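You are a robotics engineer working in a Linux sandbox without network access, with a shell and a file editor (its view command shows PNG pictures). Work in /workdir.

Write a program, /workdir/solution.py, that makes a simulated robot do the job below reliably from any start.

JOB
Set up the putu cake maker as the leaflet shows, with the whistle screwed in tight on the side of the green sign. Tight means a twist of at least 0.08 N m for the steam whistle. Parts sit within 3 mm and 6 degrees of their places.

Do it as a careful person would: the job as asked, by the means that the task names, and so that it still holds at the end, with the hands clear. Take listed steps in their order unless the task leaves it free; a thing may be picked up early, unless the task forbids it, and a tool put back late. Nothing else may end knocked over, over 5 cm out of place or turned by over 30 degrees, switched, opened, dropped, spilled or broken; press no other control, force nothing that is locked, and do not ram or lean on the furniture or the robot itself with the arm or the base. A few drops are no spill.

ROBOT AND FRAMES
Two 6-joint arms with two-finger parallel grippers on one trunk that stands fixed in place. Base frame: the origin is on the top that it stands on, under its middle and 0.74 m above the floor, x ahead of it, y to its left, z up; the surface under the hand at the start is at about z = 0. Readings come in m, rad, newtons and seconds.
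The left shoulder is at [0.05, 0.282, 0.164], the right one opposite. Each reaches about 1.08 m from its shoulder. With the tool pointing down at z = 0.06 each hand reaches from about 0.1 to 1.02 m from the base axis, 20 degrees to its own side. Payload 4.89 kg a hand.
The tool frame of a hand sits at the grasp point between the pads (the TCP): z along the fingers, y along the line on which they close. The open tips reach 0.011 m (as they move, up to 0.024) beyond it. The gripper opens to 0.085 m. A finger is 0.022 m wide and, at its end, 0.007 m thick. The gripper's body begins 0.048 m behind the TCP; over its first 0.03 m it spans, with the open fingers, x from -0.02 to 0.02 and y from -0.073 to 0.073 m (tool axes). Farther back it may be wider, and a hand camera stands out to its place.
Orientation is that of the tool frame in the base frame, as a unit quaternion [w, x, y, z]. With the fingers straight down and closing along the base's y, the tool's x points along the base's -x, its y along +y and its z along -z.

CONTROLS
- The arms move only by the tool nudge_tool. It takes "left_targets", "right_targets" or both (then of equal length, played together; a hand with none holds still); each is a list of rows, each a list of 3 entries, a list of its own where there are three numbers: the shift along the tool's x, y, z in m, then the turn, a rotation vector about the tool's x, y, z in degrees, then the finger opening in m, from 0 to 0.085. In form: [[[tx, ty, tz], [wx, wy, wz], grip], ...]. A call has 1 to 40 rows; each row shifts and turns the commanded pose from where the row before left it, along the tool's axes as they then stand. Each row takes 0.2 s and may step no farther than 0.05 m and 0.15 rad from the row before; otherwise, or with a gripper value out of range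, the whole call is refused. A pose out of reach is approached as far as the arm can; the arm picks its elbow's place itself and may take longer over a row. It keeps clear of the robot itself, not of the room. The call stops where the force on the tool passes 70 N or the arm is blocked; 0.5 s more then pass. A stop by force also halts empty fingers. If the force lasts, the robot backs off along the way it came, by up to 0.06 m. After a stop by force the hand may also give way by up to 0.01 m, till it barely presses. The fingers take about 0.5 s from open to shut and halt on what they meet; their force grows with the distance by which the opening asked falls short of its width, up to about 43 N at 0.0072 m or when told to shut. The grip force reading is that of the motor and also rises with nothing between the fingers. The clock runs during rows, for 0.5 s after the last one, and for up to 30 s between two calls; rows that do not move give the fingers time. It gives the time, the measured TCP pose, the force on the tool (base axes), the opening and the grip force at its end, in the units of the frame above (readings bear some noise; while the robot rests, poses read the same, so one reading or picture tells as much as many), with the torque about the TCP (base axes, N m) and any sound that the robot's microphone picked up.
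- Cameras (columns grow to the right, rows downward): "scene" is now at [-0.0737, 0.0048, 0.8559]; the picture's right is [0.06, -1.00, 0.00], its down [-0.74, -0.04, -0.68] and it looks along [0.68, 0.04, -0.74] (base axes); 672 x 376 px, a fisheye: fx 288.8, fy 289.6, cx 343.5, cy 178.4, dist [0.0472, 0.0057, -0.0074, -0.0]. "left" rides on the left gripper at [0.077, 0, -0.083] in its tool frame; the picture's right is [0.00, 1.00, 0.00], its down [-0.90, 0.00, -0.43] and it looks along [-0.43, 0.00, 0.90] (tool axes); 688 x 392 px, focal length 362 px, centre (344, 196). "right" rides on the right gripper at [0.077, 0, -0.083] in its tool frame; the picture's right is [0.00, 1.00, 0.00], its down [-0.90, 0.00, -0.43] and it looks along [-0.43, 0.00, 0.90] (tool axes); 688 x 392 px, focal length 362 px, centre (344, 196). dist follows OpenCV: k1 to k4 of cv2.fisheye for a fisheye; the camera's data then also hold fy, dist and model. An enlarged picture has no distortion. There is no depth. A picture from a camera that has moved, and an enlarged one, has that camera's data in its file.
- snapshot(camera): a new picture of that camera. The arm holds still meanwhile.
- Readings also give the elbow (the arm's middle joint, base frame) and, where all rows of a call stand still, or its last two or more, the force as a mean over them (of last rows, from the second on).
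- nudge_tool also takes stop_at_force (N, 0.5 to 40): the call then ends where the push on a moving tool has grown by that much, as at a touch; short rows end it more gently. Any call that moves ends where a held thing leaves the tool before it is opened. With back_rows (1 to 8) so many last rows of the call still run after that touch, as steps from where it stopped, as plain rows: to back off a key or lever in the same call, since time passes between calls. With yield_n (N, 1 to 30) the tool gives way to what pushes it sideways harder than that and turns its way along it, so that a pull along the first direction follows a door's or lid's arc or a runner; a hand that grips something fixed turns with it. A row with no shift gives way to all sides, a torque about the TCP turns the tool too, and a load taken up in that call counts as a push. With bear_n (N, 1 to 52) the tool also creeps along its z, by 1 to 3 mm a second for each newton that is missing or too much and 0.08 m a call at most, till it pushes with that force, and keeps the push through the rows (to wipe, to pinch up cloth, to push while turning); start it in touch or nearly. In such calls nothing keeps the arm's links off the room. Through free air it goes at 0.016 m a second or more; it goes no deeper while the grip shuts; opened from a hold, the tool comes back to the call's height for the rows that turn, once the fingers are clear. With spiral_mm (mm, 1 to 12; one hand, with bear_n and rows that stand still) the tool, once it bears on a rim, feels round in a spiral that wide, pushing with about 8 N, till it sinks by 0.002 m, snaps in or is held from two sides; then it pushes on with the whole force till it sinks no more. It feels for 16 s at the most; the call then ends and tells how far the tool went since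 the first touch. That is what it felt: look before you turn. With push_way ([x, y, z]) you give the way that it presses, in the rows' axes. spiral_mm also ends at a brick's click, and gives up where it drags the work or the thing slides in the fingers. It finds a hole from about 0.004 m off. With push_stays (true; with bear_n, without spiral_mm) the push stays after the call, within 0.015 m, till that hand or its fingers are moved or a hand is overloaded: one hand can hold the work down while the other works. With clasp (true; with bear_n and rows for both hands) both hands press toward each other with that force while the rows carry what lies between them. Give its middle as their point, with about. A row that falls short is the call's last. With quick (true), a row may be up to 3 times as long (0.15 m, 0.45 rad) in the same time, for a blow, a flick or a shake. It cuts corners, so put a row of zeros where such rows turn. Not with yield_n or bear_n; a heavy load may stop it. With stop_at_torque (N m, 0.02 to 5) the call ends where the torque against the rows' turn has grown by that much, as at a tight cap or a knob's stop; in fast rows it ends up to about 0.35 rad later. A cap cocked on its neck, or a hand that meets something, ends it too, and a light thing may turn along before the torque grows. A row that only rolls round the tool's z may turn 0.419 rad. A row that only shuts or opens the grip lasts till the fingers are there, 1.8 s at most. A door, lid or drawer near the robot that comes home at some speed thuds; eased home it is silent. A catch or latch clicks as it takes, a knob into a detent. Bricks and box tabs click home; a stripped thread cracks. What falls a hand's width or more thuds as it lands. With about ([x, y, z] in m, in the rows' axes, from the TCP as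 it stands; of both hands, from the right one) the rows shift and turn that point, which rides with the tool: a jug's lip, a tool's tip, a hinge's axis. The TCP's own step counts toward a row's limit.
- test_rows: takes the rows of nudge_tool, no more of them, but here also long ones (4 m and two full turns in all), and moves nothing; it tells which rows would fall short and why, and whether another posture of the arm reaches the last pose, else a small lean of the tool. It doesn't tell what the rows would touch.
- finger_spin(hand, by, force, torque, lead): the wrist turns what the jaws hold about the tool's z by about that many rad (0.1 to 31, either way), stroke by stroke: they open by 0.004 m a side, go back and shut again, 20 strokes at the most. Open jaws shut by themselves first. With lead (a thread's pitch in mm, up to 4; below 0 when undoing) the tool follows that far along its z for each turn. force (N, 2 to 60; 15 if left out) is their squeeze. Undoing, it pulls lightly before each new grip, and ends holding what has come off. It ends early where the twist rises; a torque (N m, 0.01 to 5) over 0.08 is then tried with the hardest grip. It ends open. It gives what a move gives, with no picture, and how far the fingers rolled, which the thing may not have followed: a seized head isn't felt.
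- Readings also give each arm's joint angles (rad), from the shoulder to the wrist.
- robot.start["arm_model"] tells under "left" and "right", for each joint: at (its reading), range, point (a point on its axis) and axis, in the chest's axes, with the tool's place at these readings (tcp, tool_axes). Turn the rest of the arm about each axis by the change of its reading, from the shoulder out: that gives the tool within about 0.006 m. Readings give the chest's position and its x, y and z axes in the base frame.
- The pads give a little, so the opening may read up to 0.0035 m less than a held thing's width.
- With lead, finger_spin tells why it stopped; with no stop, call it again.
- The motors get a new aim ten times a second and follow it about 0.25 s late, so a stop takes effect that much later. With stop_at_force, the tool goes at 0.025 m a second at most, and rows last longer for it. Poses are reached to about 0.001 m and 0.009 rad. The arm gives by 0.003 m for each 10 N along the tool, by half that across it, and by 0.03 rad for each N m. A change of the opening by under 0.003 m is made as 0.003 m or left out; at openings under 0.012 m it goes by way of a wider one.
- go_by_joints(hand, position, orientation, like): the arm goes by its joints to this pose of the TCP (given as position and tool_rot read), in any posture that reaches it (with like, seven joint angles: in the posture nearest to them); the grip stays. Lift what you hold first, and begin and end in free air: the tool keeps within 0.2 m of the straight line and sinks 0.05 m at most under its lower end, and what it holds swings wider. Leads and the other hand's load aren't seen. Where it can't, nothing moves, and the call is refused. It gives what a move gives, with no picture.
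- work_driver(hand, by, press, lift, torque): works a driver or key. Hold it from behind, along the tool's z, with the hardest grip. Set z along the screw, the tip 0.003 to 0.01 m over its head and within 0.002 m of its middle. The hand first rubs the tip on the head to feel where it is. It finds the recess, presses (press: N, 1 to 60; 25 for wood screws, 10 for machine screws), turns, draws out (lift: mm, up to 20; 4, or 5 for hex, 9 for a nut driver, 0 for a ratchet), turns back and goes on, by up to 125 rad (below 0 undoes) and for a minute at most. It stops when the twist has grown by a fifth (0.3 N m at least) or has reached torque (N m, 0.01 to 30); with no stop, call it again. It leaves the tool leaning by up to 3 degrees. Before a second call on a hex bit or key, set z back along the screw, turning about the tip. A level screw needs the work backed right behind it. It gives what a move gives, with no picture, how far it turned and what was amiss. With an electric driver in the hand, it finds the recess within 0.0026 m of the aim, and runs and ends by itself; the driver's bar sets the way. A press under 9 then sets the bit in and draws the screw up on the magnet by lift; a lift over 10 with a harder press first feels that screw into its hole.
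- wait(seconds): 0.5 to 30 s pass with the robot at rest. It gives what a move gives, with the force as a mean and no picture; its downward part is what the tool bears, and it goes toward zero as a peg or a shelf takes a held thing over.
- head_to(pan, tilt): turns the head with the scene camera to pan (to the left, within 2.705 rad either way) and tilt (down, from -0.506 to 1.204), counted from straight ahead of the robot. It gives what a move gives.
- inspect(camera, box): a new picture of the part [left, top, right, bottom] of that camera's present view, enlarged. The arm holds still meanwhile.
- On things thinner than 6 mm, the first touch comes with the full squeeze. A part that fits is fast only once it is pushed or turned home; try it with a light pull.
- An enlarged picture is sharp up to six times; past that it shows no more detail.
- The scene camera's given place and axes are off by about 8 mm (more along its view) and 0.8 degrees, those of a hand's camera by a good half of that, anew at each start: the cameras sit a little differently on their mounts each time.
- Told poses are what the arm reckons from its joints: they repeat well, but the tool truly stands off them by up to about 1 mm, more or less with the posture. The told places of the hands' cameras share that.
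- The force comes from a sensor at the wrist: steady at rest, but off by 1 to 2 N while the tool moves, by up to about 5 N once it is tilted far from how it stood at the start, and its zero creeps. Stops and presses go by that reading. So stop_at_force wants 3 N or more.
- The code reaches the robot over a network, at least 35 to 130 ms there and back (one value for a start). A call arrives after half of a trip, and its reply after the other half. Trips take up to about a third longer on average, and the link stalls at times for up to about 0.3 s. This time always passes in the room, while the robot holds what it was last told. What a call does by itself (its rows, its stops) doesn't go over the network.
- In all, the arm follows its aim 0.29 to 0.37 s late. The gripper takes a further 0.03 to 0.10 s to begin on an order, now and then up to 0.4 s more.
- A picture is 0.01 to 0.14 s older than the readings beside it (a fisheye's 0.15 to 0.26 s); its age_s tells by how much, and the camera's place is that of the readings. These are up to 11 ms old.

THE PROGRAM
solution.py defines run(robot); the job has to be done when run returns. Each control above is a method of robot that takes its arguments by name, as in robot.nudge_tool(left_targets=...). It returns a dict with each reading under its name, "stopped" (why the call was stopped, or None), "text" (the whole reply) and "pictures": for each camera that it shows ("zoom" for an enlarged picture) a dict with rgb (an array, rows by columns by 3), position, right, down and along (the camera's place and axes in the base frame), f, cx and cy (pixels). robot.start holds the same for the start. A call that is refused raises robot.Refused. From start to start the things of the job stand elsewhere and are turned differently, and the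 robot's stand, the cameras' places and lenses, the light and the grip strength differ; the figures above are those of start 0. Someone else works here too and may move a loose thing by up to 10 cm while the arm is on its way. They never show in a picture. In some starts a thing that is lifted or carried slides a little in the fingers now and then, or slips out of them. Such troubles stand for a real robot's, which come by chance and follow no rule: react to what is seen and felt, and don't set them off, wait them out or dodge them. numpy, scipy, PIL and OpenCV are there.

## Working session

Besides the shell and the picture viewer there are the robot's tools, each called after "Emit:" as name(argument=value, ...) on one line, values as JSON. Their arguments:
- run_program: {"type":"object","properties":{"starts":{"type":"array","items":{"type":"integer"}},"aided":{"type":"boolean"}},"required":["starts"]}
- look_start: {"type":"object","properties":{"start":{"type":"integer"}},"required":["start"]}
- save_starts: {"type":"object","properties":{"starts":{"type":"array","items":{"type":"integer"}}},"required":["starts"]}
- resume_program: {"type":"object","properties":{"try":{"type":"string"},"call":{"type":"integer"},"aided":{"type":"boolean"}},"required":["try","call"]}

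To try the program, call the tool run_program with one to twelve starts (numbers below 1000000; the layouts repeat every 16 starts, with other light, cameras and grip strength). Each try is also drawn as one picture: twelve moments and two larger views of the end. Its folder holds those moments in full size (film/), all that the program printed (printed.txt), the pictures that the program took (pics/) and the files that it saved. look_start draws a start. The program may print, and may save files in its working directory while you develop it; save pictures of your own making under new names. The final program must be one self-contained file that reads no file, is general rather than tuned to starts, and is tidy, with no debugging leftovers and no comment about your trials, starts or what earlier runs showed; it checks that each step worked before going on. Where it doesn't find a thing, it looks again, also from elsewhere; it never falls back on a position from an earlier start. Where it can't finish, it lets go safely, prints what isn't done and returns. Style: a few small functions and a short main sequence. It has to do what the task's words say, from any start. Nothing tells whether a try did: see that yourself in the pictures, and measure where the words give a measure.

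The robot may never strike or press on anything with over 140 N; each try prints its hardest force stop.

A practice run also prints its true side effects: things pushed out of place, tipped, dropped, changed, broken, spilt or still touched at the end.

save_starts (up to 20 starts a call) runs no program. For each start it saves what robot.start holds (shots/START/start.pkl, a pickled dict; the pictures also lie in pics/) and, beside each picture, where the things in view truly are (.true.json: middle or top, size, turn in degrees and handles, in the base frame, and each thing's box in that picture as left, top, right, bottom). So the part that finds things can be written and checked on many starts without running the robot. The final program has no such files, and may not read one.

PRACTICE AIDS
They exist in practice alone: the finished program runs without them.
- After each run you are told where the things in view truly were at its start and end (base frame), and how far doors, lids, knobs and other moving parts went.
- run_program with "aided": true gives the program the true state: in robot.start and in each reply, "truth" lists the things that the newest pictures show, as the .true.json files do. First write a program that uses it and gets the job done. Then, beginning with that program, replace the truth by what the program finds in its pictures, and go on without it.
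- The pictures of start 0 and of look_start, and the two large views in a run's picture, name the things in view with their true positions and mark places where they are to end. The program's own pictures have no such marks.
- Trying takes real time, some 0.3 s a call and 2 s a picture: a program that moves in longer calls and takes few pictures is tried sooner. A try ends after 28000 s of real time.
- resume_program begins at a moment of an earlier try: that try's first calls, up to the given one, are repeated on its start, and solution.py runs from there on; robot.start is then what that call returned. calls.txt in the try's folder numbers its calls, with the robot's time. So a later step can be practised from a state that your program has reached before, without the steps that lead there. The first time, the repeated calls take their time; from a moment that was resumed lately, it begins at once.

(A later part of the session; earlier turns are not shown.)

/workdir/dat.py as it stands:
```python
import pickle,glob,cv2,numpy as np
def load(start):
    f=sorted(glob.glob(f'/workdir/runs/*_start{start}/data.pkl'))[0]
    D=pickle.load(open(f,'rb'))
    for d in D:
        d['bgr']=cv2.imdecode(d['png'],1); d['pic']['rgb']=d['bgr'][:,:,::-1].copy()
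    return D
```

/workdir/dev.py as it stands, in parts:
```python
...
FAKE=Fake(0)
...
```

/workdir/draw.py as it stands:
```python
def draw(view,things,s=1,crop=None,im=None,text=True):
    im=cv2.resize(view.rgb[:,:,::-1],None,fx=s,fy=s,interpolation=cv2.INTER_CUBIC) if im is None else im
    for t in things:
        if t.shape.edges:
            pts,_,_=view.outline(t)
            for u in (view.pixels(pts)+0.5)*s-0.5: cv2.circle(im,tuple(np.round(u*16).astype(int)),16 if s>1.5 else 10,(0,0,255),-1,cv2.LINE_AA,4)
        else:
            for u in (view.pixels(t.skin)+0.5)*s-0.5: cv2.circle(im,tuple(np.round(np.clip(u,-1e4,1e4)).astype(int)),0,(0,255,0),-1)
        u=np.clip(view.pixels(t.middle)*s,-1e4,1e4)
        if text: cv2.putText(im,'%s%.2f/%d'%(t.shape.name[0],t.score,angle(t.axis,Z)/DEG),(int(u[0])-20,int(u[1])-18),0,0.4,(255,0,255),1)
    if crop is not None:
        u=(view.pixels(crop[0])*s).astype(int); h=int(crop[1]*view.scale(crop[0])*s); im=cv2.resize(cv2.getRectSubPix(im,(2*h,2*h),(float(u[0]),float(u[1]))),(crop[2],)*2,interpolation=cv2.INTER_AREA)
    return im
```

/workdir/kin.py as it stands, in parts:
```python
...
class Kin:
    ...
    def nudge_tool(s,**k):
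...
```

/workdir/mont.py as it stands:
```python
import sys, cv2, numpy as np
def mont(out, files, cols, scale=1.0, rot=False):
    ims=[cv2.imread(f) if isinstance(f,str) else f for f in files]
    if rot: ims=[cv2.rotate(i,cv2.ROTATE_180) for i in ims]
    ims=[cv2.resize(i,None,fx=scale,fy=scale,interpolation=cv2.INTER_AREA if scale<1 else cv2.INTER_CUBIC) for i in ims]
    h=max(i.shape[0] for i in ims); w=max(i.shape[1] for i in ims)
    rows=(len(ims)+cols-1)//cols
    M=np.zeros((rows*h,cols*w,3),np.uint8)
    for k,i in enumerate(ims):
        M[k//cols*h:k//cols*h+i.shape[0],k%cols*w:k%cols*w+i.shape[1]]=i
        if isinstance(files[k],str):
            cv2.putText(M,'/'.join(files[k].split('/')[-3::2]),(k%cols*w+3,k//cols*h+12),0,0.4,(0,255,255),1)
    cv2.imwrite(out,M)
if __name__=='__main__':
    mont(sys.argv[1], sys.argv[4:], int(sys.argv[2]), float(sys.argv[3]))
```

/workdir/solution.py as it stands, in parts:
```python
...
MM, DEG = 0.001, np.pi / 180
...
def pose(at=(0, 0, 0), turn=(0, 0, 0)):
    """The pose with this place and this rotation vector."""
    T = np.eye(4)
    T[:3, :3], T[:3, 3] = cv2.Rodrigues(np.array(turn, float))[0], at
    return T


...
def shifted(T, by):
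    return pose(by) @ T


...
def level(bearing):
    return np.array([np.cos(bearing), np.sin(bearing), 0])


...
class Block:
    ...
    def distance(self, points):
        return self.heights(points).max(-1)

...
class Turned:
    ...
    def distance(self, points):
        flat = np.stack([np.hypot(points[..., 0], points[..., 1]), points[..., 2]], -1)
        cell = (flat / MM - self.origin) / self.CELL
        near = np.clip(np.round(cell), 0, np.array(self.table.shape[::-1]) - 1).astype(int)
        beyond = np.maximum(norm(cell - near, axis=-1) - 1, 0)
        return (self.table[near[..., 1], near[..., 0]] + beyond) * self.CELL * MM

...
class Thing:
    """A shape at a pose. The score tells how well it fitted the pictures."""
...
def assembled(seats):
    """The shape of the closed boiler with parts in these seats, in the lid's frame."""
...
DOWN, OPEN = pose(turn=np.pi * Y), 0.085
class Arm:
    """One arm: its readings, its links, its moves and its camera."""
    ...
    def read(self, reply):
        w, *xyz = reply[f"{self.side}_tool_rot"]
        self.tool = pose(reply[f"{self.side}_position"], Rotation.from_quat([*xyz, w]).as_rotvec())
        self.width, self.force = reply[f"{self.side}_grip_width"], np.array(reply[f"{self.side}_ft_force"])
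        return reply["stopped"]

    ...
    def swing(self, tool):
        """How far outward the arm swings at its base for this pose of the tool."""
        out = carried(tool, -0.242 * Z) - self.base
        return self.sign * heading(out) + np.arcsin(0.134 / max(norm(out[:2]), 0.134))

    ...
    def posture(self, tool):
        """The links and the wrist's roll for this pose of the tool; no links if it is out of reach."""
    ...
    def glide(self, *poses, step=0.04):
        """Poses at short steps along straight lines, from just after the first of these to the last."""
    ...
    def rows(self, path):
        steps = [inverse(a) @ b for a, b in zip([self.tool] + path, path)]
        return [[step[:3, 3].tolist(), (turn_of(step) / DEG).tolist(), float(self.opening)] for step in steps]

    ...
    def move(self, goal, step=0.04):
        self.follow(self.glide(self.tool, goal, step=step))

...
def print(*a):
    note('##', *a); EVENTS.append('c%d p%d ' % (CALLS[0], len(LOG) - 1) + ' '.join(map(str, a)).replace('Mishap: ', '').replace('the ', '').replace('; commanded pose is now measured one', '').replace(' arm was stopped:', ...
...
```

Emit:
run_program(starts=[2,4,10,12,13,14,15,6], aided=true)

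```text
start 2: the program ran to its end; ended at 676 s after 354 calls; force stops 0; side effects: none; picture: runs/023_start2/film.png
truly, at the start (base frame, m): putu boiler middle [0.249, -0.168, 0.05], turned 108.0 degrees; boiler lid middle [0.43, -0.105, 0.03], turned -91.0 degrees; steam nozzle middle [0.175, 0.117, 0.032], turned -117.0 degrees; brass strainer middle [0.232, 0.268, 0.023], turned 9.0 degrees; putu bamboo mould middle [0.204, -0.388, 0.042], turned 12.0 degrees; steam nozzle middle [0.299, 0.102, 0.034], turned -91.0 degrees; brass strainer middle [0.301, 0.187, 0.023], turned -91.0 degrees; putu bamboo mould middle [0.428, -0.412, 0.042], turned -84.0 degrees; steam nozzle middle [0.463, 0.232, 0.032], turned 71.0 degrees; brass strainer middle [0.366, 0.138, 0.023], turned -124.0 degrees; putu bamboo mould middle [0.548, -0.348, 0.018], turned 91.0 degrees; steam nozzle middle [0.336, 0.255, 0.032], turned -167.0 degrees; brass strainer middle [0.495, 0.087, 0.023], turned 142.0 degrees; putu bamboo mould middle [0.348, -0.442, 0.042], turned 32.0 degrees; steam whistle middle [0.29, -0.412, 0.049], turned -91.0 degrees; putu cake maker leaflet middle [0.635, 0.16, 0.133], turned -90.0 degrees
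truly, at the end (base frame, m): putu boiler middle [0.249, -0.168, 0.05], turned 108.0 degrees; boiler lid middle [0.248, -0.167, 0.095], turned 108.0 degrees; steam nozzle middle [0.216, -0.066, 0.096], turned -114.0 degrees; brass strainer middle [0.232, 0.268, 0.023], turned 9.0 degrees; putu bamboo mould middle [0.204, -0.388, 0.042], turned 12.0 degrees; steam nozzle middle [0.299, 0.102, 0.034], turned -91.0 degrees; brass strainer middle [0.301, 0.187, 0.023], turned -91.0 degrees; putu bamboo mould middle [0.428, -0.412, 0.042], turned -84.0 degrees; steam nozzle middle [0.262, -0.209, 0.096], turned 15.0 degrees; brass strainer middle [0.366, 0.138, 0.023], turned -124.0 degrees; putu bamboo mould middle [0.548, -0.348, 0.018], turned 91.0 degrees; steam nozzle middle [0.235, -0.126, 0.096], turned 165.0 degrees; brass strainer middle [0.495, 0.087, 0.023], turned 142.0 degrees; putu bamboo mould middle [0.348, -0.442, 0.042], turned 32.0 degrees; steam whistle middle [0.286, -0.155, 0.111], turned -87.0 degrees
c64 p26 fingers missed lid.; c351 p136 Not done: a nozzle is nowhere in sight. On lid so far: ['whistle', 'nozzle', 'nozzle', 'nozzle'].
real 1318 s, cpu 208 s, sim 676 s, calls 354, pictures 137

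start 4: the program ran to its end; ended at 785 s after 402 calls; force stops 0; side effects: putu strainer3 is still touched; picture: runs/023_start4/film.png
truly, at the start (base frame, m): putu boiler middle [0.165, -0.199, 0.049], turned 5.0 degrees; boiler lid middle [0.437, -0.151, 0.03], turned -89.0 degrees; steam nozzle middle [0.17, 0.071, 0.032], turned -43.0 degrees; brass strainer middle [0.229, 0.191, 0.023], turned 37.0 degrees; putu bamboo mould middle [0.23, -0.411, 0.042], turned -4.0 degrees; steam nozzle middle [0.329, 0.227, 0.032], turned -147.0 degrees; brass strainer middle [0.371, 0.09, 0.023], turned 141.0 degrees; putu bamboo mould middle [0.356, -0.443, 0.042], turned -91.0 degrees; steam nozzle middle [0.33, -0.03, 0.032], turned -7.0 degrees; brass strainer middle [0.36, 0.159, 0.023], turned 15.0 degrees; putu bamboo mould middle [0.343, -0.355, 0.042], turned 27.0 degrees; steam nozzle middle [0.496, 0.057, 0.027], turned 48.0 degrees; brass strainer middle [0.46, 0.196, 0.023], turned 119.0 degrees; putu bamboo mould middle [0.32, -0.516, 0.042], turned -72.0 degrees; steam whistle middle [0.307, -0.463, 0.049], turned -89.0 degrees; blue work board middle [0.342, -0.152, 0.014], turned -89.0 degrees
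truly, at the end (base frame, m): putu boiler middle [0.162, -0.197, 0.049], turned 3.0 degrees; boiler lid middle [0.158, -0.196, 0.094], turned 3.0 degrees; steam nozzle middle [0.201, -0.194, 0.098], turned -40.0 degrees; brass strainer middle [0.199, -0.194, 0.117], turned 38.0 degrees; putu bamboo mould middle [0.402, -0.15, 0.042], turned -33.0 degrees; steam nozzle middle [0.113, -0.198, 0.091], turned -159.0 degrees; brass strainer middle [0.261, -0.19, 0.123], turned -125.0 degrees; putu bamboo mould middle [0.4, -0.071, 0.042], turned -90.0 degrees; steam nozzle middle [0.263, -0.19, 0.103], turned -19.0 degrees; brass strainer middle [0.112, -0.198, 0.11], turned 18.0 degrees; putu bamboo mould middle [0.461, -0.049, 0.042], turned -72.0 degrees; steam nozzle middle [0.053, -0.201, 0.086], turned -95.0 degrees; brass strainer middle [0.355, 0.287, 0.561], turned 119.0 degrees; putu bamboo mould middle [0.462, -0.109, 0.042], turned -102.0 degrees; steam whistle middle [0.159, -0.236, 0.11], turned -53.0 degrees; blue work board middle [0.342, -0.152, 0.014], turned -89.0 degrees
DEV LIMIT
c115 p34 fingers missed mould.; c311 p71 left arm has no clear way.; c323 p73 left arm has no clear way.; c336 p78 left arm has no clear way.; c348 p82 left arm has no clear way.; c360 p86 left arm has no clear way.; c372 p90 left arm has no clear way.; c382 p92 left arm has no clear way.; c392 p94 left arm has no clear way.; c402 p98 Not done: left arm has no clear way. On lid so far: ['whistle', 'nozzle', 'nozzle', 'nozzle', 'nozzle', 'strainer', 'strainer', 'strainer'].
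real 1656 s, cpu 151 s, sim 781 s, calls 402, pictures 99

start 10: the program ran to its end; ended at 737 s after 377 calls; force stops 0; side effects: none; picture: runs/023_start10/film.png
truly, at the start (base frame, m): putu boiler middle [0.224, -0.198, 0.05], turned -84.0 degrees; boiler lid middle [0.419, -0.218, 0.03], turned 96.0 degrees; steam nozzle middle [0.233, 0.032, 0.032], turned 67.0 degrees; brass strainer middle [0.188, 0.141, 0.023], turned -139.0 degrees; steam nozzle middle [0.463, -0.035, 0.033], turned 143.0 degrees; brass strainer middle [0.321, 0.089, 0.023], turned -4.0 degrees; steam nozzle middle [0.386, 0.06, 0.032], turned -116.0 degrees; brass strainer middle [0.38, 0.129, 0.023], turned 63.0 degrees; putu bamboo mould middle [0.468, -0.529, 0.042], turned 1.0 degrees; steam nozzle middle [0.458, 0.155, 0.032], turned -173.0 degrees; brass strainer middle [0.301, 0.152, 0.023], turned -151.0 degrees; putu bamboo mould middle [0.456, -0.45, 0.042], turned 87.0 degrees; putu cake maker leaflet middle [0.635, 0.01, 0.133], turned -90.0 degrees; blue work board middle [0.343, -0.217, 0.014], turned -89.0 degrees
truly, at the end (base frame, m): putu boiler middle [0.239, -0.211, 0.05], turned -77.0 degrees; boiler lid middle [0.239, -0.212, 0.095], turned -77.0 degrees; steam nozzle middle [0.213, -0.109, 0.096], turned 64.0 degrees; brass strainer middle [0.227, -0.169, 0.115], turned -139.0 degrees; putu bamboo mould middle [0.262, -0.315, 0.136], turned 150.0 degrees; steam nozzle middle [0.228, -0.169, 0.096], turned 84.0 degrees; brass strainer middle [0.213, -0.109, 0.115], turned -8.0 degrees; putu bamboo mould middle [0.248, -0.255, 0.136], turned -125.0 degrees; steam nozzle middle [0.249, -0.255, 0.096], turned -148.0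 degrees; brass strainer middle [0.248, -0.255, 0.115], turned 60.0 degrees; putu bamboo mould middle [0.228, -0.169, 0.136], turned -31.0 degrees; steam nozzle middle [0.263, -0.315, 0.096], turned 141.0 degrees; brass strainer middle [0.262, -0.315, 0.115], turned -151.0 degrees; putu bamboo mould middle [0.213, -0.109, 0.136], turned 86.0 degrees; steam whistle middle [0.2, -0.221, 0.111], turned -84.0 degrees
c74 p26 right row 13 (right hand): arm was blocked (upper arm on something outside).; c124 p36 maker is no longer where it was.; c375 p86 The putu cake maker is set up.
real 1488 s, cpu 124 s, sim 737 s, calls 377, pictures 87

start 12: the program ran to its end; ended at 631 s after 329 calls; force stops 0; side effects: none; picture: runs/023_start12/film.png
truly, at the start (base frame, m): putu boiler middle [0.167, -0.044, 0.05], turned 82.0 degrees; boiler lid middle [0.43, -0.03, 0.03], turned -90.0 degrees; brass strainer middle [0.212, 0.222, 0.023], turned 135.0 degrees; putu bamboo mould middle [0.273, -0.254, 0.042], turned 9.0 degrees; steam nozzle middle [0.296, 0.175, 0.034], turned -90.0 degrees; brass strainer middle [0.402, 0.284, 0.023], turned -37.0 degrees; putu bamboo mould middle [0.372, -0.408, 0.042], turned 177.0 degrees; steam nozzle middle [0.488, 0.242, 0.032], turned 164.0 degrees; brass strainer middle [0.391, 0.211, 0.023], turned 108.0 degrees; putu bamboo mould middle [0.391, -0.271, 0.042], turned -81.0 degrees; steam nozzle middle [0.498, 0.335, 0.032], turned 14.0 degrees; brass strainer middle [0.339, 0.344, 0.023], turned -72.0 degrees; putu bamboo mould middle [0.477, -0.305, 0.042], turned -170.0 degrees; steam whistle middle [0.295, -0.34, 0.049], turned -90.0 degrees; blue work board middle [0.335, -0.03, 0.014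], turned -90.0 degrees; putu cake maker leaflet middle [0.635, 0.21, 0.133], turned -90.0 degrees
truly, at the end (base frame, m): putu boiler middle [0.167, -0.044, 0.05], turned 82.0 degrees; boiler lid middle [0.167, -0.044, 0.095], turned 82.0 degrees; steam nozzle middle [0.182, 0.06, 0.096], turned 113.0 degrees; brass strainer middle [0.212, 0.222, 0.023], turned 136.0 degrees; putu bamboo mould middle [0.273, -0.254, 0.042], turned 9.0 degrees; steam nozzle middle [0.296, 0.175, 0.034], turned -90.0 degrees; brass strainer middle [0.402, 0.284, 0.023], turned -37.0 degrees; putu bamboo mould middle [0.372, -0.408, 0.042], turned 177.0 degrees; steam nozzle middle [0.173, -0.001, 0.096], turned 111.0 degrees; brass strainer middle [0.391, 0.211, 0.023], turned 108.0 degrees; putu bamboo mould middle [0.391, -0.271, 0.042], turned -81.0 degrees; steam nozzle middle [0.161, -0.088, 0.096], turned 50.0 degrees; brass strainer middle [0.339, 0.344, 0.023], turned -72.0 degrees; putu bamboo mould middle [0.477, -0.305, 0.042], turned -170.0 degrees; steam whistle middle [0.206, -0.05, 0.111], turned -111.0 degrees
c132 p45 fingers missed nozzle.; c326 p119 Not done: a nozzle is nowhere in sight. On lid so far: ['whistle', 'nozzle', 'nozzle', 'nozzle'].
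real 1188 s, cpu 180 s, sim 631 s, calls 329, pictures 120

start 13: the program ran to its end; ended at 715 s after 361 calls; force stops 0; side effects: none; picture: runs/023_start13/film.png
truly, at the start (base frame, m): putu boiler middle [0.226, -0.059, 0.05], turned -121.0 degrees; boiler lid middle [0.43, -0.03, 0.03], turned -90.0 degrees; steam nozzle middle [0.22, 0.175, 0.034], turned -90.0 degrees; putu bamboo mould middle [0.216, -0.303, 0.042], turned -128.0 degrees; steam nozzle middle [0.297, 0.356, 0.032], turned -91.0 degrees; brass strainer middle [0.49, 0.267, 0.023], turned -15.0 degrees; putu bamboo mould middle [0.298, -0.424, 0.042], turned 147.0 degrees; steam nozzle middle [0.487, 0.334, 0.032], turned -75.0 degrees; brass strainer middle [0.375, 0.231, 0.023], turned -176.0 degrees; putu bamboo mould middle [0.393, -0.347, 0.042], turned 132.0 degrees; steam nozzle middle [0.324, 0.132, 0.027], turned -120.0 degrees; brass strainer middle [0.493, 0.185, 0.023], turned 7.0 degrees; putu bamboo mould middle [0.546, -0.404, 0.019], turned -97.0 degrees; steam whistle middle [0.295, -0.34, 0.049], turned -90.0 degrees; blue work board middle [0.335, -0.03, 0.014], turned -90.0 degrees; putu cake maker leaflet middle [0.629, 0.178, 0.133], turned -89.0 degrees
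truly, at the end (base frame, m): putu boiler middle [0.224, -0.059, 0.05], turned -123.0 degrees; boiler lid middle [0.223, -0.057, 0.095], turned -123.0 degrees; steam nozzle middle [0.22, 0.175, 0.034], turned -90.0 degrees; brass strainer middle [0.211, 0.315, 0.023], turned -85.0 degrees; putu bamboo mould middle [0.216, -0.303, 0.042], turned -128.0 degrees; steam nozzle middle [0.282, 0.031, 0.096], turned -94.0 degrees; brass strainer middle [0.49, 0.267, 0.023], turned -15.0 degrees; putu bamboo mould middle [0.298, -0.424, 0.042], turned 147.0 degrees; steam nozzle middle [0.248, -0.021, 0.096], turned -64.0 degrees; brass strainer middle [0.375, 0.231, 0.023], turned -176.0 degrees; putu bamboo mould middle [0.393, -0.347, 0.042], turned 132.0 degrees; steam nozzle middle [0.198, -0.094, 0.096], turned -75.0 degrees; brass strainer middle [0.493, 0.185, 0.023], turned 8.0 degrees; putu bamboo mould middle [0.546, -0.404, 0.019], turned -97.0 degrees; steam whistle middle [0.19, -0.035, 0.111], turned -136.0 degrees
truly, parts that move: noodle crank turns from 0 (shut) to 360 (open) degrees: 0 at the start, 0 to 0 on the way, 0 at the end
c119 p55 whistle is no longer where it was.; c358 p154 Not done: a nozzle is nowhere in sight. On lid so far: ['whistle', 'nozzle', 'nozzle', 'nozzle'].
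real 1399 s, cpu 245 s, sim 715 s, calls 361, pictures 155

start 14: the program ran to its end; ended at 873 s after 388 calls; force stops 0; side effects: none; picture: runs/023_start14/film.png
truly, at the start (base frame, m): putu boiler middle [0.129, -0.192, 0.047], turned -5.0 degrees; boiler lid middle [0.428, -0.037, 0.03], turned -91.0 degrees; steam nozzle middle [0.26, 0.327, 0.032], turned 89.0 degrees; putu bamboo mould middle [0.205, -0.308, 0.042], turned -136.0 degrees; steam nozzle middle [0.296, 0.169, 0.034], turned -91.0 degrees; brass strainer middle [0.377, 0.31, 0.023], turned -31.0 degrees; putu bamboo mould middle [0.305, -0.444, 0.042], turned -138.0 degrees; steam nozzle middle [0.385, 0.129, 0.029], turned -167.0 degrees; brass strainer middle [0.303, 0.242, 0.023], turned -23.0 degrees; putu bamboo mould middle [0.341, -0.321, 0.042], turned -127.0 degrees; steam nozzle middle [0.492, 0.179, 0.027], turned 50.0 degrees; brass strainer middle [0.482, 0.256, 0.023], turned 97.0 degrees; putu bamboo mould middle [0.428, -0.29, 0.042], turned -163.0 degrees; steam whistle middle [0.29, -0.346, 0.049], turned -91.0 degrees; blue work board middle [0.333, -0.036, 0.014], turned -91.0 degrees; putu cake maker leaflet middle [0.625, 0.215, 0.133], turned -90.0 degrees
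truly, at the end (base frame, m): putu boiler middle [0.128, -0.192, 0.047], turned -5.0 degrees; boiler lid middle [0.126, -0.191, 0.092], turned -5.0 degrees; steam nozzle middle [0.231, -0.2, 0.101], turned 157.0 degrees; brass strainer middle [0.159, 0.288, 0.02], turned -15.0 degrees; putu bamboo mould middle [0.45, -0.097, 0.042], turned 148.0 degrees; steam nozzle middle [0.296, 0.169, 0.034], turned -91.0 degrees; brass strainer middle [0.377, 0.31, 0.023], turned -31.0 degrees; putu bamboo mould middle [0.372, 0.025, 0.042], turned -165.0 degrees; steam nozzle middle [0.169, -0.195, 0.096], turned 24.0 degrees; brass strainer middle [0.303, 0.242, 0.023], turned -23.0 degrees; putu bamboo mould middle [0.452, -0.017, 0.042], turned -128.0 degrees; steam nozzle middle [0.02, -0.183, 0.086], turned 27.0 degrees; brass strainer middle [0.482, 0.256, 0.023], turned 97.0 degrees; putu bamboo mould middle [0.391, -0.056, 0.042], turned -164.0 degrees; steam whistle middle [0.122, -0.231, 0.108], turned -64.0 degrees
c124 p34 mould doesn't go in.; c240 p56 right arm has no clear way.; c386 p115 Not done: a nozzle is nowhere in sight. On lid so far: ['whistle', 'nozzle', 'nozzle', 'nozzle'].
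real 1603 s, cpu 171 s, sim 872 s, calls 388, pictures 116

start 15: the program ran to its end; ended at 930 s after 467 calls; force stops 0; side effects: none; picture: runs/023_start15/film.png
truly, at the start (base frame, m): putu boiler middle [0.198, -0.19, 0.05], turned 140.0 degrees; boiler lid middle [0.532, -0.191, 0.028], turned -171.0 degrees; steam nozzle middle [0.23, 0.274, 0.032], turned -144.0 degrees; brass strainer middle [0.155, 0.239, 0.019], turned 64.0 degrees; putu bamboo mould middle [0.191, -0.39, 0.042], turned 118.0 degrees; steam nozzle middle [0.341, 0.277, 0.032], turned -163.0 degrees; brass strainer middle [0.494, 0.01, 0.023], turned -148.0 degrees; putu bamboo mould middle [0.411, -0.33, 0.042], turned 156.0 degrees; steam nozzle middle [0.385, 0.172, 0.027], turned 180.0 degrees; brass strainer middle [0.47, 0.163, 0.023], turned -49.0 degrees; putu bamboo mould middle [0.351, -0.448, 0.042], turned -21.0 degrees; steam nozzle middle [0.488, 0.288, 0.032], turned 32.0 degrees; brass strainer middle [0.485, 0.093, 0.023], turned 173.0 degrees; putu bamboo mould middle [0.492, -0.374, 0.042], turned -51.0 degrees; steam whistle middle [0.295, -0.39, 0.049], turned -90.0 degrees; putu cake maker leaflet middle [0.635, 0.16, 0.133], turned -90.0 degrees
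truly, at the end (base frame, m): putu boiler middle [0.198, -0.19, 0.05], turned 140.0 degrees; boiler lid middle [0.198, -0.19, 0.095], turned 140.0 degrees; steam nozzle middle [0.118, -0.121, 0.096], turned -76.0 degrees; brass strainer middle [0.231, -0.218, 0.115], turned -160.0 degrees; putu bamboo mould middle [0.118, -0.12, 0.136], turned 138.0 degrees; steam nozzle middle [0.164, -0.161, 0.096], turned -176.0 degrees; brass strainer middle [0.118, -0.121, 0.115], turned -144.0 degrees; putu bamboo mould middle [0.165, -0.16, 0.136], turned 146.0 degrees; steam nozzle middle [0.231, -0.218, 0.096], turned 27.0 degrees; brass strainer middle [0.278, -0.259, 0.115], turned -103.0 degrees; putu bamboo mould middle [0.278, -0.259, 0.136], turned -16.0 degrees; steam nozzle middle [0.278, -0.259, 0.096], turned 37.0 degrees; brass strainer middle [0.164, -0.16, 0.115], turned -165.0 degrees; putu bamboo mould middle [0.231, -0.218, 0.136], turned -47.0 degrees; steam whistle middle [0.224, -0.159, 0.111], turned -69.0 degrees
c218 p55 strainer doesn't sit.; c464 p139 Not done: a nozzle is nowhere in sight. On lid so far: ['whistle', 'nozzle', 'nozzle', 'nozzle', 'strainer', 'strainer', 'strainer', 'mould', 'mould', 'mould'].
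real 1794 s, cpu 224 s, sim 930 s, calls 467, pictures 140

start 6: the program ran to its end; ended at 382 s after 220 calls; force stops 0; side effects: none; picture: runs/023_start6/film.png
truly, at the start (base frame, m): putu boiler middle [0.276, -0.178, 0.05], turned -90.0 degrees; boiler lid middle [0.517, -0.3, 0.029], turned -172.0 degrees; steam nozzle middle [0.176, 0.036, 0.032], turned 127.0 degrees; brass strainer middle [0.19, 0.178, 0.023], turned -35.0 degrees; steam nozzle middle [0.418, -0.154, 0.032], turned -148.0 degrees; brass strainer middle [0.334, 0.205, 0.023], turned 53.0 degrees; putu bamboo mould middle [0.332, -0.386, 0.042], turned 12.0 degrees; steam nozzle middle [0.31, 0.093, 0.032], turned 104.0 degrees; brass strainer middle [0.467, 0.183, 0.023], turned 158.0 degrees; steam nozzle middle [0.469, -0.072, 0.032], turned 45.0 degrees; brass strainer middle [0.417, 0.096, 0.023], turned 119.0 degrees; putu bamboo mould middle [0.408, -0.428, 0.042], turned 43.0 degrees; steam whistle middle [0.296, -0.488, 0.049], turned -90.0 degrees; putu cake maker leaflet middle [0.632, 0.018, 0.133], turned -90.0 degrees; blue work board middle [0.336, -0.178, 0.014], turned -90.0 degrees
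truly, at the end (base frame, m): putu boiler middle [0.276, -0.178, 0.05], turned -90.0 degrees; boiler lid middle [0.276, -0.178, 0.095], turned -90.0 degrees; steam nozzle middle [0.176, 0.036, 0.032], turned 127.0 degrees; brass strainer middle [0.19, 0.178, 0.023], turned -35.0 degrees; putu bamboo mould middle [0.181, -0.487, 0.042], turned 120.0 degrees; steam nozzle middle [0.418, -0.154, 0.032], turned -148.0 degrees; brass strainer middle [0.334, 0.205, 0.023], turned 53.0 degrees; putu bamboo mould middle [0.332, -0.386, 0.042], turned 12.0 degrees; steam nozzle middle [0.31, 0.093, 0.032], turned 104.0 degrees; brass strainer middle [0.467, 0.183, 0.023], turned 158.0 degrees; putu bamboo mould middle [0.283, -0.571, 0.042], turned 105.0 degrees; steam nozzle middle [0.469, -0.072, 0.032], turned 45.0 degrees; brass strainer middle [0.417, 0.096, 0.023], turned 119.0 degrees; putu bamboo mould middle [0.408, -0.428, 0.042], turned 43.0 degrees; steam whistle middle [0.296, -0.488, 0.049], turned -90.0 degrees
c217 p104 Not done: a whistle is nowhere in sight. On lid so far: [].
real 732 s, cpu 176 s, sim 382 s, calls 220, pictures 105
```

```bash
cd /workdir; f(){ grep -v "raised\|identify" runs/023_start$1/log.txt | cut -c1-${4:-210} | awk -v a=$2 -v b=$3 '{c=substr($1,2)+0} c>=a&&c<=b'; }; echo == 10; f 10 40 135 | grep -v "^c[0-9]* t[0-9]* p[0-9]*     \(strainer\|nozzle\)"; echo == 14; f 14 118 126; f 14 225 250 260
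```

```text
== 10
c44 t56 p19 scanned [370.  62.  -0.] mmmmnnnnssssw
c44 t56 p19     board [ 344.7 -218.3   14. ] tilt 0 yaw -89.0 score 0.56
c44 t56 p19     leaflet [639.6  10.  133. ] tilt 0 yaw -90.3 score 0.59
c44 t56 p19     lid [ 421.6 -219.    27. ] tilt 2 yaw 95.4 score 0.69
c44 t56 p19     boiler [ 226.5 -199.1   47.7] tilt 0 yaw 95.7 score 0.56
c44 t56 p19     mould [ 409.2 -569.6   41.7] tilt 1 yaw 0.0 score 0.69
c44 t56 p19     mould [ 469.7 -530.6   41.8] tilt 1 yaw 0.0 score 0.69
c44 t56 p19     mould [ 457.4 -451.6   42. ] tilt 1 yaw -0.0 score 0.66
c44 t56 p19     mould [ 259.4 -515.9   37.1] tilt 1 yaw -0.0 score 0.67
c44 t56 p19     whistle [ 306.5 -530.1   50.1] tilt 7 yaw -0.2 score 0.51
c52 t84 p21 ======== fill lid
c56 t89 p23 measure boiler [ 226.  -198.9   48.8] tilt 0 yaw -84.3 score 0.56 err [ 2.  -0.9 -1.2] (true tilt 0)
c59 t98 p24 recheck True lid [ 419.  -217.6   29.4] tilt 0 yaw 95.3 score 0.67 moved [-2.8  1.4  2.4] 1.9 deg err [-0.   0.4 -0.6] (true tilt 0)
c61 t102 p24 reached right lean 0 grasp [-0.   4.  28.2] slant 0 w 0.022
c63 t105 p24 took lid grip 22.1 -> 22.1
c66 t112 p25 load lid [ 225.1 -197.2  138.6] tilt 1 yaw -83.9 score 0.56 slid [ 0.6 -0.2 -0.2] 0.3 deg err [ 0.1 -0.2  0.6] (true tilt 1)
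c69 t118 p25    feel went [ -0.4  -0.2 -13.5] short of goal [-0.2  0.1  5.7] [ 0.6  0.8 -2.8]
c71 t121 p25 put lid  [0. 0. 3.] [-0.3  0.1  0.7]
c72 t121 p26 recheck True lid [ 225.4 -199.2   94.5] tilt 0 yaw -84.3 score 0.67 moved [ 0.  -0.6 -0.1] 0.1 deg err [ 0.4 -0.2 -0.5] (true tilt 0)
c72 t121 p26 sits True [-0.3 -0.4  0.6] 0.3 deg
c74 t126 p26    nudge_tool stopped: stopped in row 13 (right hand): the arm was blocked (upper arm on something outside); the commanded pose is now the measured one [-0.9, 2.4, -0.7] [-0.25, -0.06, -0.03]
c74 t126 p26 ## Mishap: the right arm was stopped: stopped in row 13 (right hand): the arm was blocked (upper arm on something outside); the commanded pose is now the measured one.
c83 t133 p29 recheck True whistle [ 306.7 -529.4   49.9] tilt 7 yaw -0.2 score 0.51 moved [ 0.2  1.2 -0.2] 1.0 deg err [-1.3 -1.4  0.9] (true tilt 0)
c84 t133 p30 scanned [ 379. -507.    0.] mmmmnnnnssssw
c87 t140 p31 recheck True mould [ 408.7 -569.1   41.4] tilt 1 yaw 0.0 score 0.52 moved [-0.4  0.6 -0.3] 0.2 deg err [ 0.7 -1.1 -0.6] (true tilt 0)
c89 t144 p31 reached right lean 0 grasp [-0.   0.  49.9] slant 0 w 0.038
c91 t147 p31 took mould grip 37.3 -> 37.3
c94 t152 p32 load mould [ 404.8 -117.2   75.9] tilt 2 yaw 15.9 score 0.42 slid [-0.8  0.2  0.7] 1.7 deg err [ 1.8 -0.2 -1.1] (true tilt 1)
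c97 t157 p32    feel went [ 0.1 -0.2 -4.8] short of goal [ 0.3 -0.1  3.9] [ 0.6  0.  -0.3]
c99 t160 p32 put mould REST [-100.   60.   12.] [ 0.4  0.1 -1.1]
c102 t164 p33 recheck True mould [ 259.5 -515.5   40.8] tilt 0 yaw -0.0 score 0.65 moved [-0.4  0.3  3.6] 1.0 deg err [ 0.5 -0.5 -1.2] (true tilt 0)
c104 t168 p33 reached right lean 15 grasp [ 1.3  0.  49.7] slant 15 w 0.038
c106 t172 p33 took mould grip 36.3 -> 36.3
c109 t176 p34 load mould [ 463.5 -157.5   79.4] tilt 0 yaw -43.8 score 0.48 slid [ 0.5 -1.1 -2.8] 0.2 deg err [ 0.5 -0.5  1.4] (true tilt 1)
c112 t181 p34    feel went [ 0.3  0.1 -2.9] short of goal [ 0.2 -0.3  6.7] [ 0.4 -0.4 -0.3]
c114 t184 p34 put mould REST [-60. 120.  12.] [ 0.4 -0.4  1.7]
c114 t184 p34 ======== fill whistle
c117 t189 p35 recheck True whistle [ 308.8 -528.4   49.2] tilt 0 yaw -0.0 score 0.54 moved [ 5.4  1.8 -0.9] 6.8 deg err [ 0.8 -0.4  0.2] (true tilt 0)
c119 t193 p35 reached right lean 0 grasp [-0.   0.  57.4] slant 0 w 0.019
c121 t196 p35 took whistle grip 18.8 -> 18.8
c124 t200 p36 recheck False maker [ 225.5 -199.3   62. ] tilt 0 yaw -84.3 score 0.14 moved [0. 0. 0.] 0.0 deg err [-13.6  11.8  -0.5] (true tilt 0)
c124 t200 p36 ## Mishap: the maker is no longer where it was.
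c131 t211 p37 find again maker
c134 t213 p38 large maker [ 239.3 -210.5   61.7] tilt 0 yaw -76.1 score 0.75 err [ 0.2  0.4 -0.9] (true tilt 0)
== 14
c120 t199 p34 load mould [372.7  17.9  65. ] tilt 8 yaw -75.7 score 0.33 slid [-8.7 -0.6  9.5] 8.4 deg err [-0.3 -1.1 -9. ] (true tilt 4)
c123 t205 p34    feel went [ 0.1  0.3 -9.4] short of goal [ 0.2 -0.3 -0.3] [ 0.3 -0.6 -0.1]
c124 t206 p34 ## Mishap: the mould doesn't go in.
c227 t552 p54 recheck True maker [ 124.9 -192.2   73.1] tilt 4 yaw -4.9 score 0.62 moved [ 0.2 -0.6  0.6] 0.4 deg err [-0.3 -0.3 -0.5] (true tilt 4)
c227 t552 p54 load nozzle [ 164.5 -196.1  142. ] tilt 5 yaw -169.4 score 0.56 slid [-0.8 -0.6  0.5] 2.3 deg err [-0.5 -0.1 -1. ] (true tilt 4)
c230 t560 p54    feel went [  1.6  -0.2 -18. ] short of goal [-0.2 -0.1  5.3] [ 0.2 -0.1  2.4]
c232 t563 p54 put nozzle  [ 44.   0. -14.] [ 0.2 -0.1  0.3]
c233 t563 p55 recheck True maker [ 124.8 -192.2   73.1] tilt 4 yaw -4.9 score 0.61 moved [-0.2 -0.   0.1] 0.1 deg err [-0.5 -0.3 -0.4] (true tilt 4)
c233 t563 p55 recheck True nozzle [ 166.9 -196.4   95.2] tilt 3 yaw -169.9 score 0.63 moved [-0.8 -0.3 -0.5] 0.8 deg err [-1.1 -0.4 -0.8] (true tilt 4)
c233 t563 p55 sits True [-0.4 -0.3 -0.3] 0.8 deg
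c233 t563 p55 ======== fill nozzle
c236 t573 p56 recheck True nozzle [492.2 178.3  27.9] tilt 61 yaw -0.0 score 0.63 moved [ 1.  -0.  -0.8] 0.3 deg err [ 0.2 -0.7  0.9] (true tilt 62)
c238 t577 p56 reached right lean 16 grasp [-7.7  0.  41.5] slant 45 w 0.045
c240 t581 p56 took nozzle grip 44.5 -> 44.5
c240 t581 p56 ## Mishap: the right arm has no clear way.
```

View /workdir/runs/023_start10/film.png

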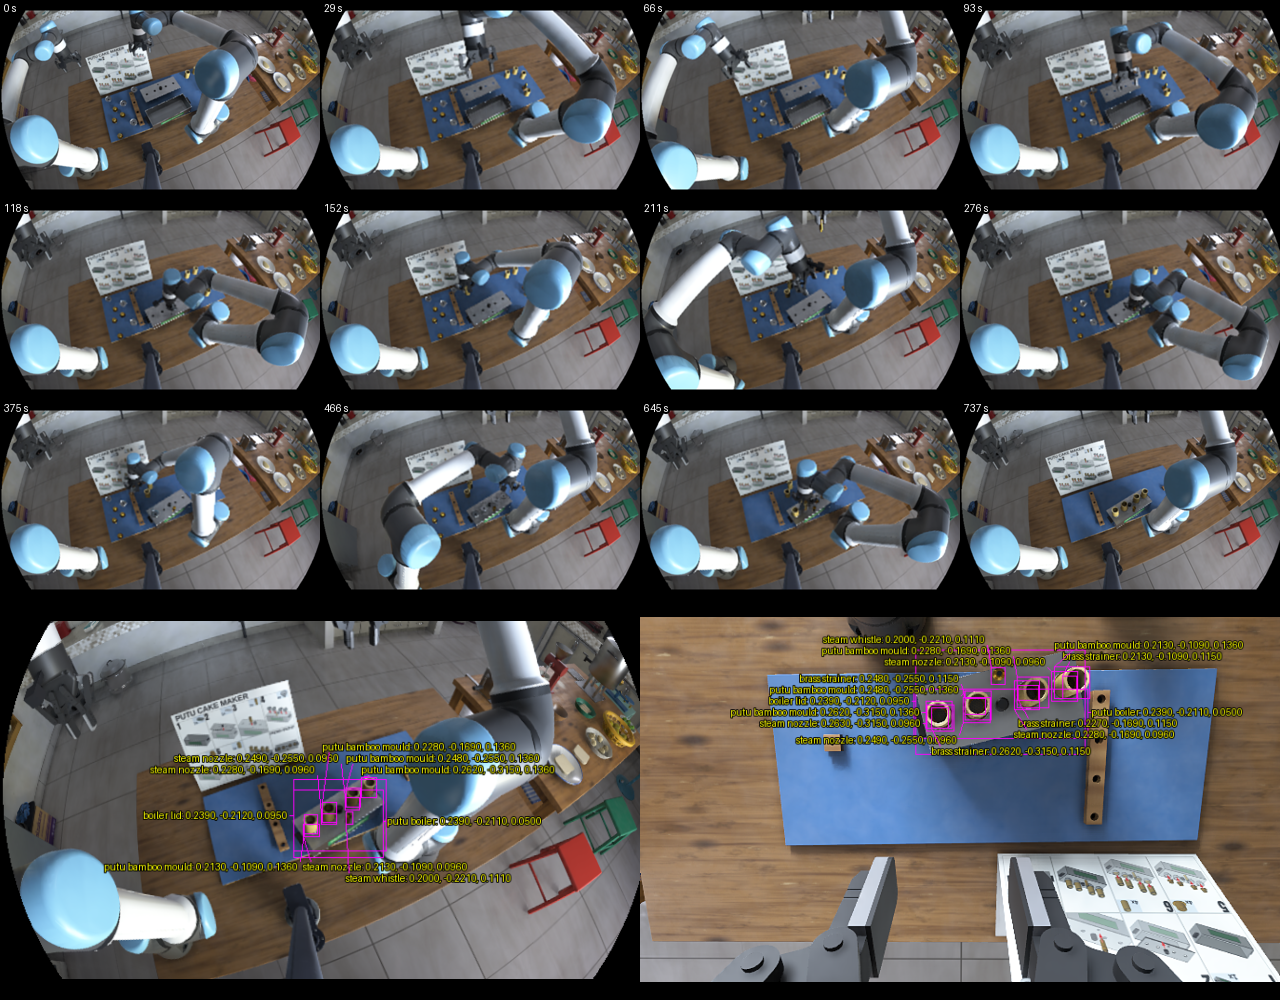

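```bash
cd /workdir && sed -n '70,78p' runs/023_start10/calls.txt | cut -c1-200; cp solution.py v/solution_dev.py; cat src/[a-y]*.py > solution.py; cat >> solution.py <<'EOF'

def run(robot):
    import pickle
    s = robot.start
    print({k: s[k] for k in s if k.startswith('right')})
    print(s.get('arm_model', {}).get('right'))
    robot.head_to(pan=-1.0, tilt=1.2)
    robot.snapshot(camera='scene')
    robot.inspect(camera='scene', box=[236, 100, 436, 260])
EOF
```

```text
70 119.7 s nudge_tool
71 121.4 s nudge_tool
72 121.5 s inspect
73 122.3 s test_rows
74 125.6 s nudge_tool
75 127.0 s nudge_tool
76 128.5 s nudge_tool
77 128.7 s test_rows
78 131.3 s nudge_tool
```

Emit:
resume_program(try="023_start10", call=74, aided=true)

```text
start 10: the program ran to its end; ended at 127 s after 3 calls; force stops 0; side effects: putu boiler is still touched; putu lid is still touched; picture: runs/024_start10/film.png
truly, at the start (base frame, m): putu boiler middle [0.224, -0.198, 0.05], turned -84.0 degrees; boiler lid middle [0.419, -0.218, 0.03], turned 96.0 degrees; steam nozzle middle [0.233, 0.032, 0.032], turned 67.0 degrees; brass strainer middle [0.188, 0.141, 0.023], turned -139.0 degrees; steam nozzle middle [0.463, -0.035, 0.033], turned 143.0 degrees; brass strainer middle [0.321, 0.089, 0.023], turned -4.0 degrees; steam nozzle middle [0.386, 0.06, 0.032], turned -116.0 degrees; brass strainer middle [0.38, 0.129, 0.023], turned 63.0 degrees; putu bamboo mould middle [0.468, -0.529, 0.042], turned 1.0 degrees; steam nozzle middle [0.458, 0.155, 0.032], turned -173.0 degrees; brass strainer middle [0.301, 0.152, 0.023], turned -151.0 degrees; putu bamboo mould middle [0.456, -0.45, 0.042], turned 87.0 degrees; putu cake maker leaflet middle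 [0.635, 0.01, 0.133], turned -90.0 degrees; blue work board middle [0.343, -0.217, 0.014], turned -89.0 degrees
truly, at the end (base frame, m): putu boiler middle [0.225, -0.199, 0.049], turned -84.0 degrees; boiler lid middle [0.225, -0.199, 0.095], turned -84.0 degrees; steam nozzle middle [0.233, 0.032, 0.032], turned 67.0 degrees; brass strainer middle [0.188, 0.141, 0.023], turned -139.0 degrees; putu bamboo mould middle [0.259, -0.515, 0.042], turned -133.0 degrees; steam nozzle middle [0.463, -0.036, 0.032], turned 144.0 degrees; brass strainer middle [0.321, 0.089, 0.023], turned -4.0 degrees; putu bamboo mould middle [0.408, -0.568, 0.042], turned -138.0 degrees; steam nozzle middle [0.386, 0.06, 0.032], turned -116.0 degrees; brass strainer middle [0.38, 0.129, 0.023], turned 63.0 degrees; putu bamboo mould middle [0.468, -0.529, 0.042], turned 1.0 degrees; steam nozzle middle [0.458, 0.155, 0.032], turned -173.0 degrees; brass strainer middle [0.301, 0.152, 0.023], turned -151.0 degrees; putu bamboo mould middle [0.456, -0.45, 0.042], turned 87.0 degrees; steam whistle middle [0.308, -0.528, 0.049], turned -89.0 degrees; blue work board middle [0.343, -0.217, 0.014], turned -89.0 degrees
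{'right_position': [0.3785, -0.5072, 0.1518], 'right_tool_rot': [0.002, 0.122, 0.993, 0.001], 'right_ft_force': [-0.9, 2.4, -0.7], 'right_ft_torque': [-0.25, -0.06, -0.03], 'right_grip_width': 0.0525, 'right_grip_force': 0.1, 'right_joint angles': [-0.689, -0.37, 0.0, 2.381, 2.011, 1.566, -0.445], 'right_elbow': [-0.054, -0.3171, 0.56], "right joints allow a turn about the tool's z of": [3.491, -2.618]}
{'at': [0.26896, 0.11362, 0.0, 1.60099, 1.71479, 1.57115, 0.26965], 'range': [[-2.96706, 2.96706], [-1.65806, 1.95477], [0.0, 0.0], [0.03491, 2.86234], [-1.15192, 4.76475], [-2.96706, 2.96706], [-3.05433, 3.05433]], 'point': [[0.06, -0.42, 0.0], [0.0233, -0.287, 0.0], [0.0233, -0.287, 0.0], [0.1046, -0.4005, 0.4223], [0.4786, -0.2974, 0.3661], [0.4448, -0.1749, 0.3661], [0.5413, -0.1484, 0.2661]], 'axis': [[0.0, 0.0, 1.0], [-0.2657, 0.964, 0.0], [0.0, 0.0, 0.0], [-0.2657, 0.964, 0.0], [0.2657, -0.964, 0.0], [-0.964, -0.2657, -0.0002], [0.0003, -0.0002, -1.0]], 'slides': [False, False, False, False, False, False, False], 'tcp': [0.5413, -0.1484, 0.1241], 'tool_axes': [[-1.0, 0.0007, -0.0003], [0.0007, 1.0, -0.0002], [0.0003, -0.0002, -1.0]]}
```

```bash
cd /workdir && cp v/solution_dev.py solution.py; ls runs/024_start10/pics | tail -5; python3 - <<'EOF'
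import sys; sys.path.insert(0,'/workdir')
from dev import *
a=Arm(FAKE,'right'); T=pose([0.3785,-0.5072,0.1518],Rotation.from_quat([0.122,0.993,0.001,0.002]).as_rotvec())
print(a.base,a.swing(T)); links,_=a.posture(T)
lid=Thing(assembled([]),pose((0.225,-0.199,0.0905),-84*DEG*Z))
d=lid.distance(links.centres)-links.radii; k=np.argsort(d)[:4]; print(d[k],links.centres[k],links.radii[k])
EOF
python3 mont.py v/a.png 2 1.3 $(ls runs/024_start10/pics/*.png | tail -2)
```

```text
096_scene.json
096_scene.png
097_zoom.json
097_zoom.png
[ 0.06   -0.4199  0.1637] 0.6884068650378361
[0.0172 0.0172 0.0172 0.0182] [[ 0.12022717 -0.34668983  0.1637    ]
 [ 0.14030289 -0.32228645  0.1637    ]
 [ 0.16037861 -0.29788306  0.1637    ]
 [ 0.14767246 -0.31332824  0.1637    ]] [0.056 0.056 0.056 0.055]
```

View /workdir/v/a.png

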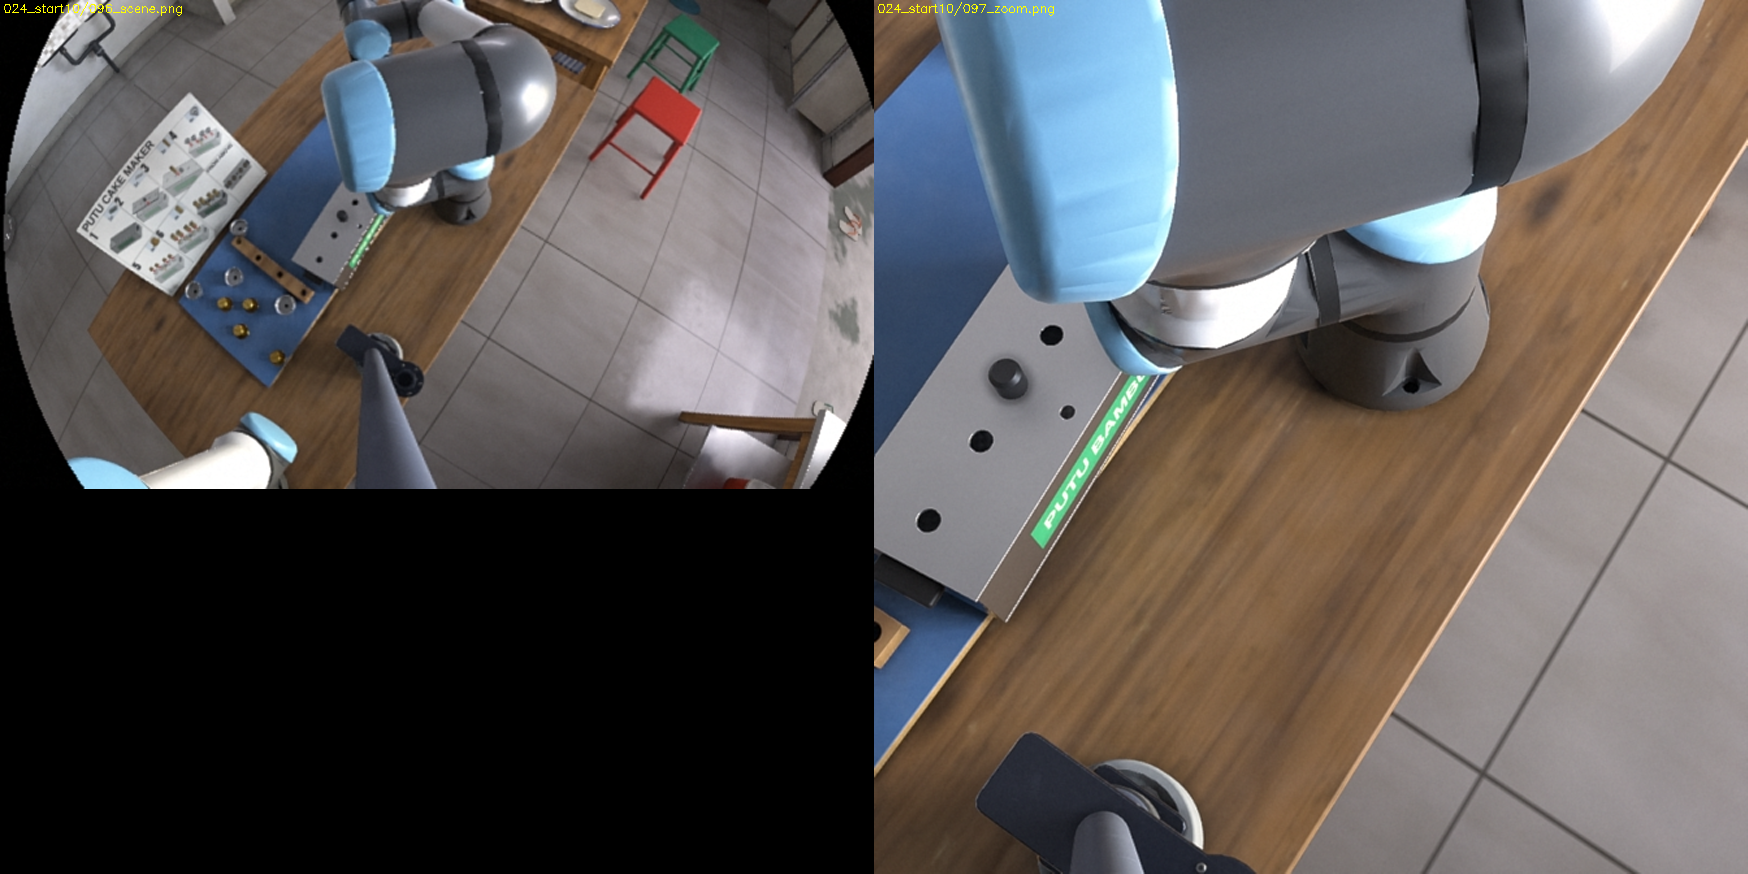

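```bash
cd /workdir && cat src/[a-y]*.py > solution.py; cat >> solution.py <<'EOF'

def run(robot):
    import pickle
    a = Arm.__new__(Arm); a.robot, a.side, a.sign, a.base = robot, 'right', -1, np.array([0.06, -0.42, 0.1637])
    a.opening, a.load, a.limit = 0.04, None, np.pi
    a.read(robot.start)
    robot.head_to(pan=-0.6, tilt=1.2)
    def state():
        r = robot.snapshot(camera='scene')
        return [(t['centre'], t['yaw'], t['tilt']) for t in r['truth'] if t['name'] in ('putu boiler', 'boiler lid')]
    def at(r, swing): return pose(a.base * [1, 1, 0] + r * level(-(swing * DEG - np.arcsin(0.134 / r))) + 0.27 * Z) @ DOWN
    a.move(shifted(a.tool, 0.08 * Z))
    old = state(); print(old)
    for r in (0.5, 0.58, 0.44, 0.66, 0.39, 0.35, 0.31, 0.27):
        a.move(at(r, 0)); hit = False
        for swing in (15, 25, 30, 34, 38, 42, 47, 55):
            rep = robot.nudge_tool(right_targets=a.rows(a.glide(a.tool, at(r, swing), step=0.025) + [at(r, swing)])); a.read(rep)
            new = state()
            if new != old or rep['stopped']:
                print(r, 'swing', swing, rep['right_joint angles'][:2], new, rep['stopped']); old = new; hit = True
                break
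        if not hit: print(r, 'free', rep['right_joint angles'][:2])
        a.move(at(r, swing / 2)); a.move(at(r, 0))
EOF
```

```text
(no output)
```

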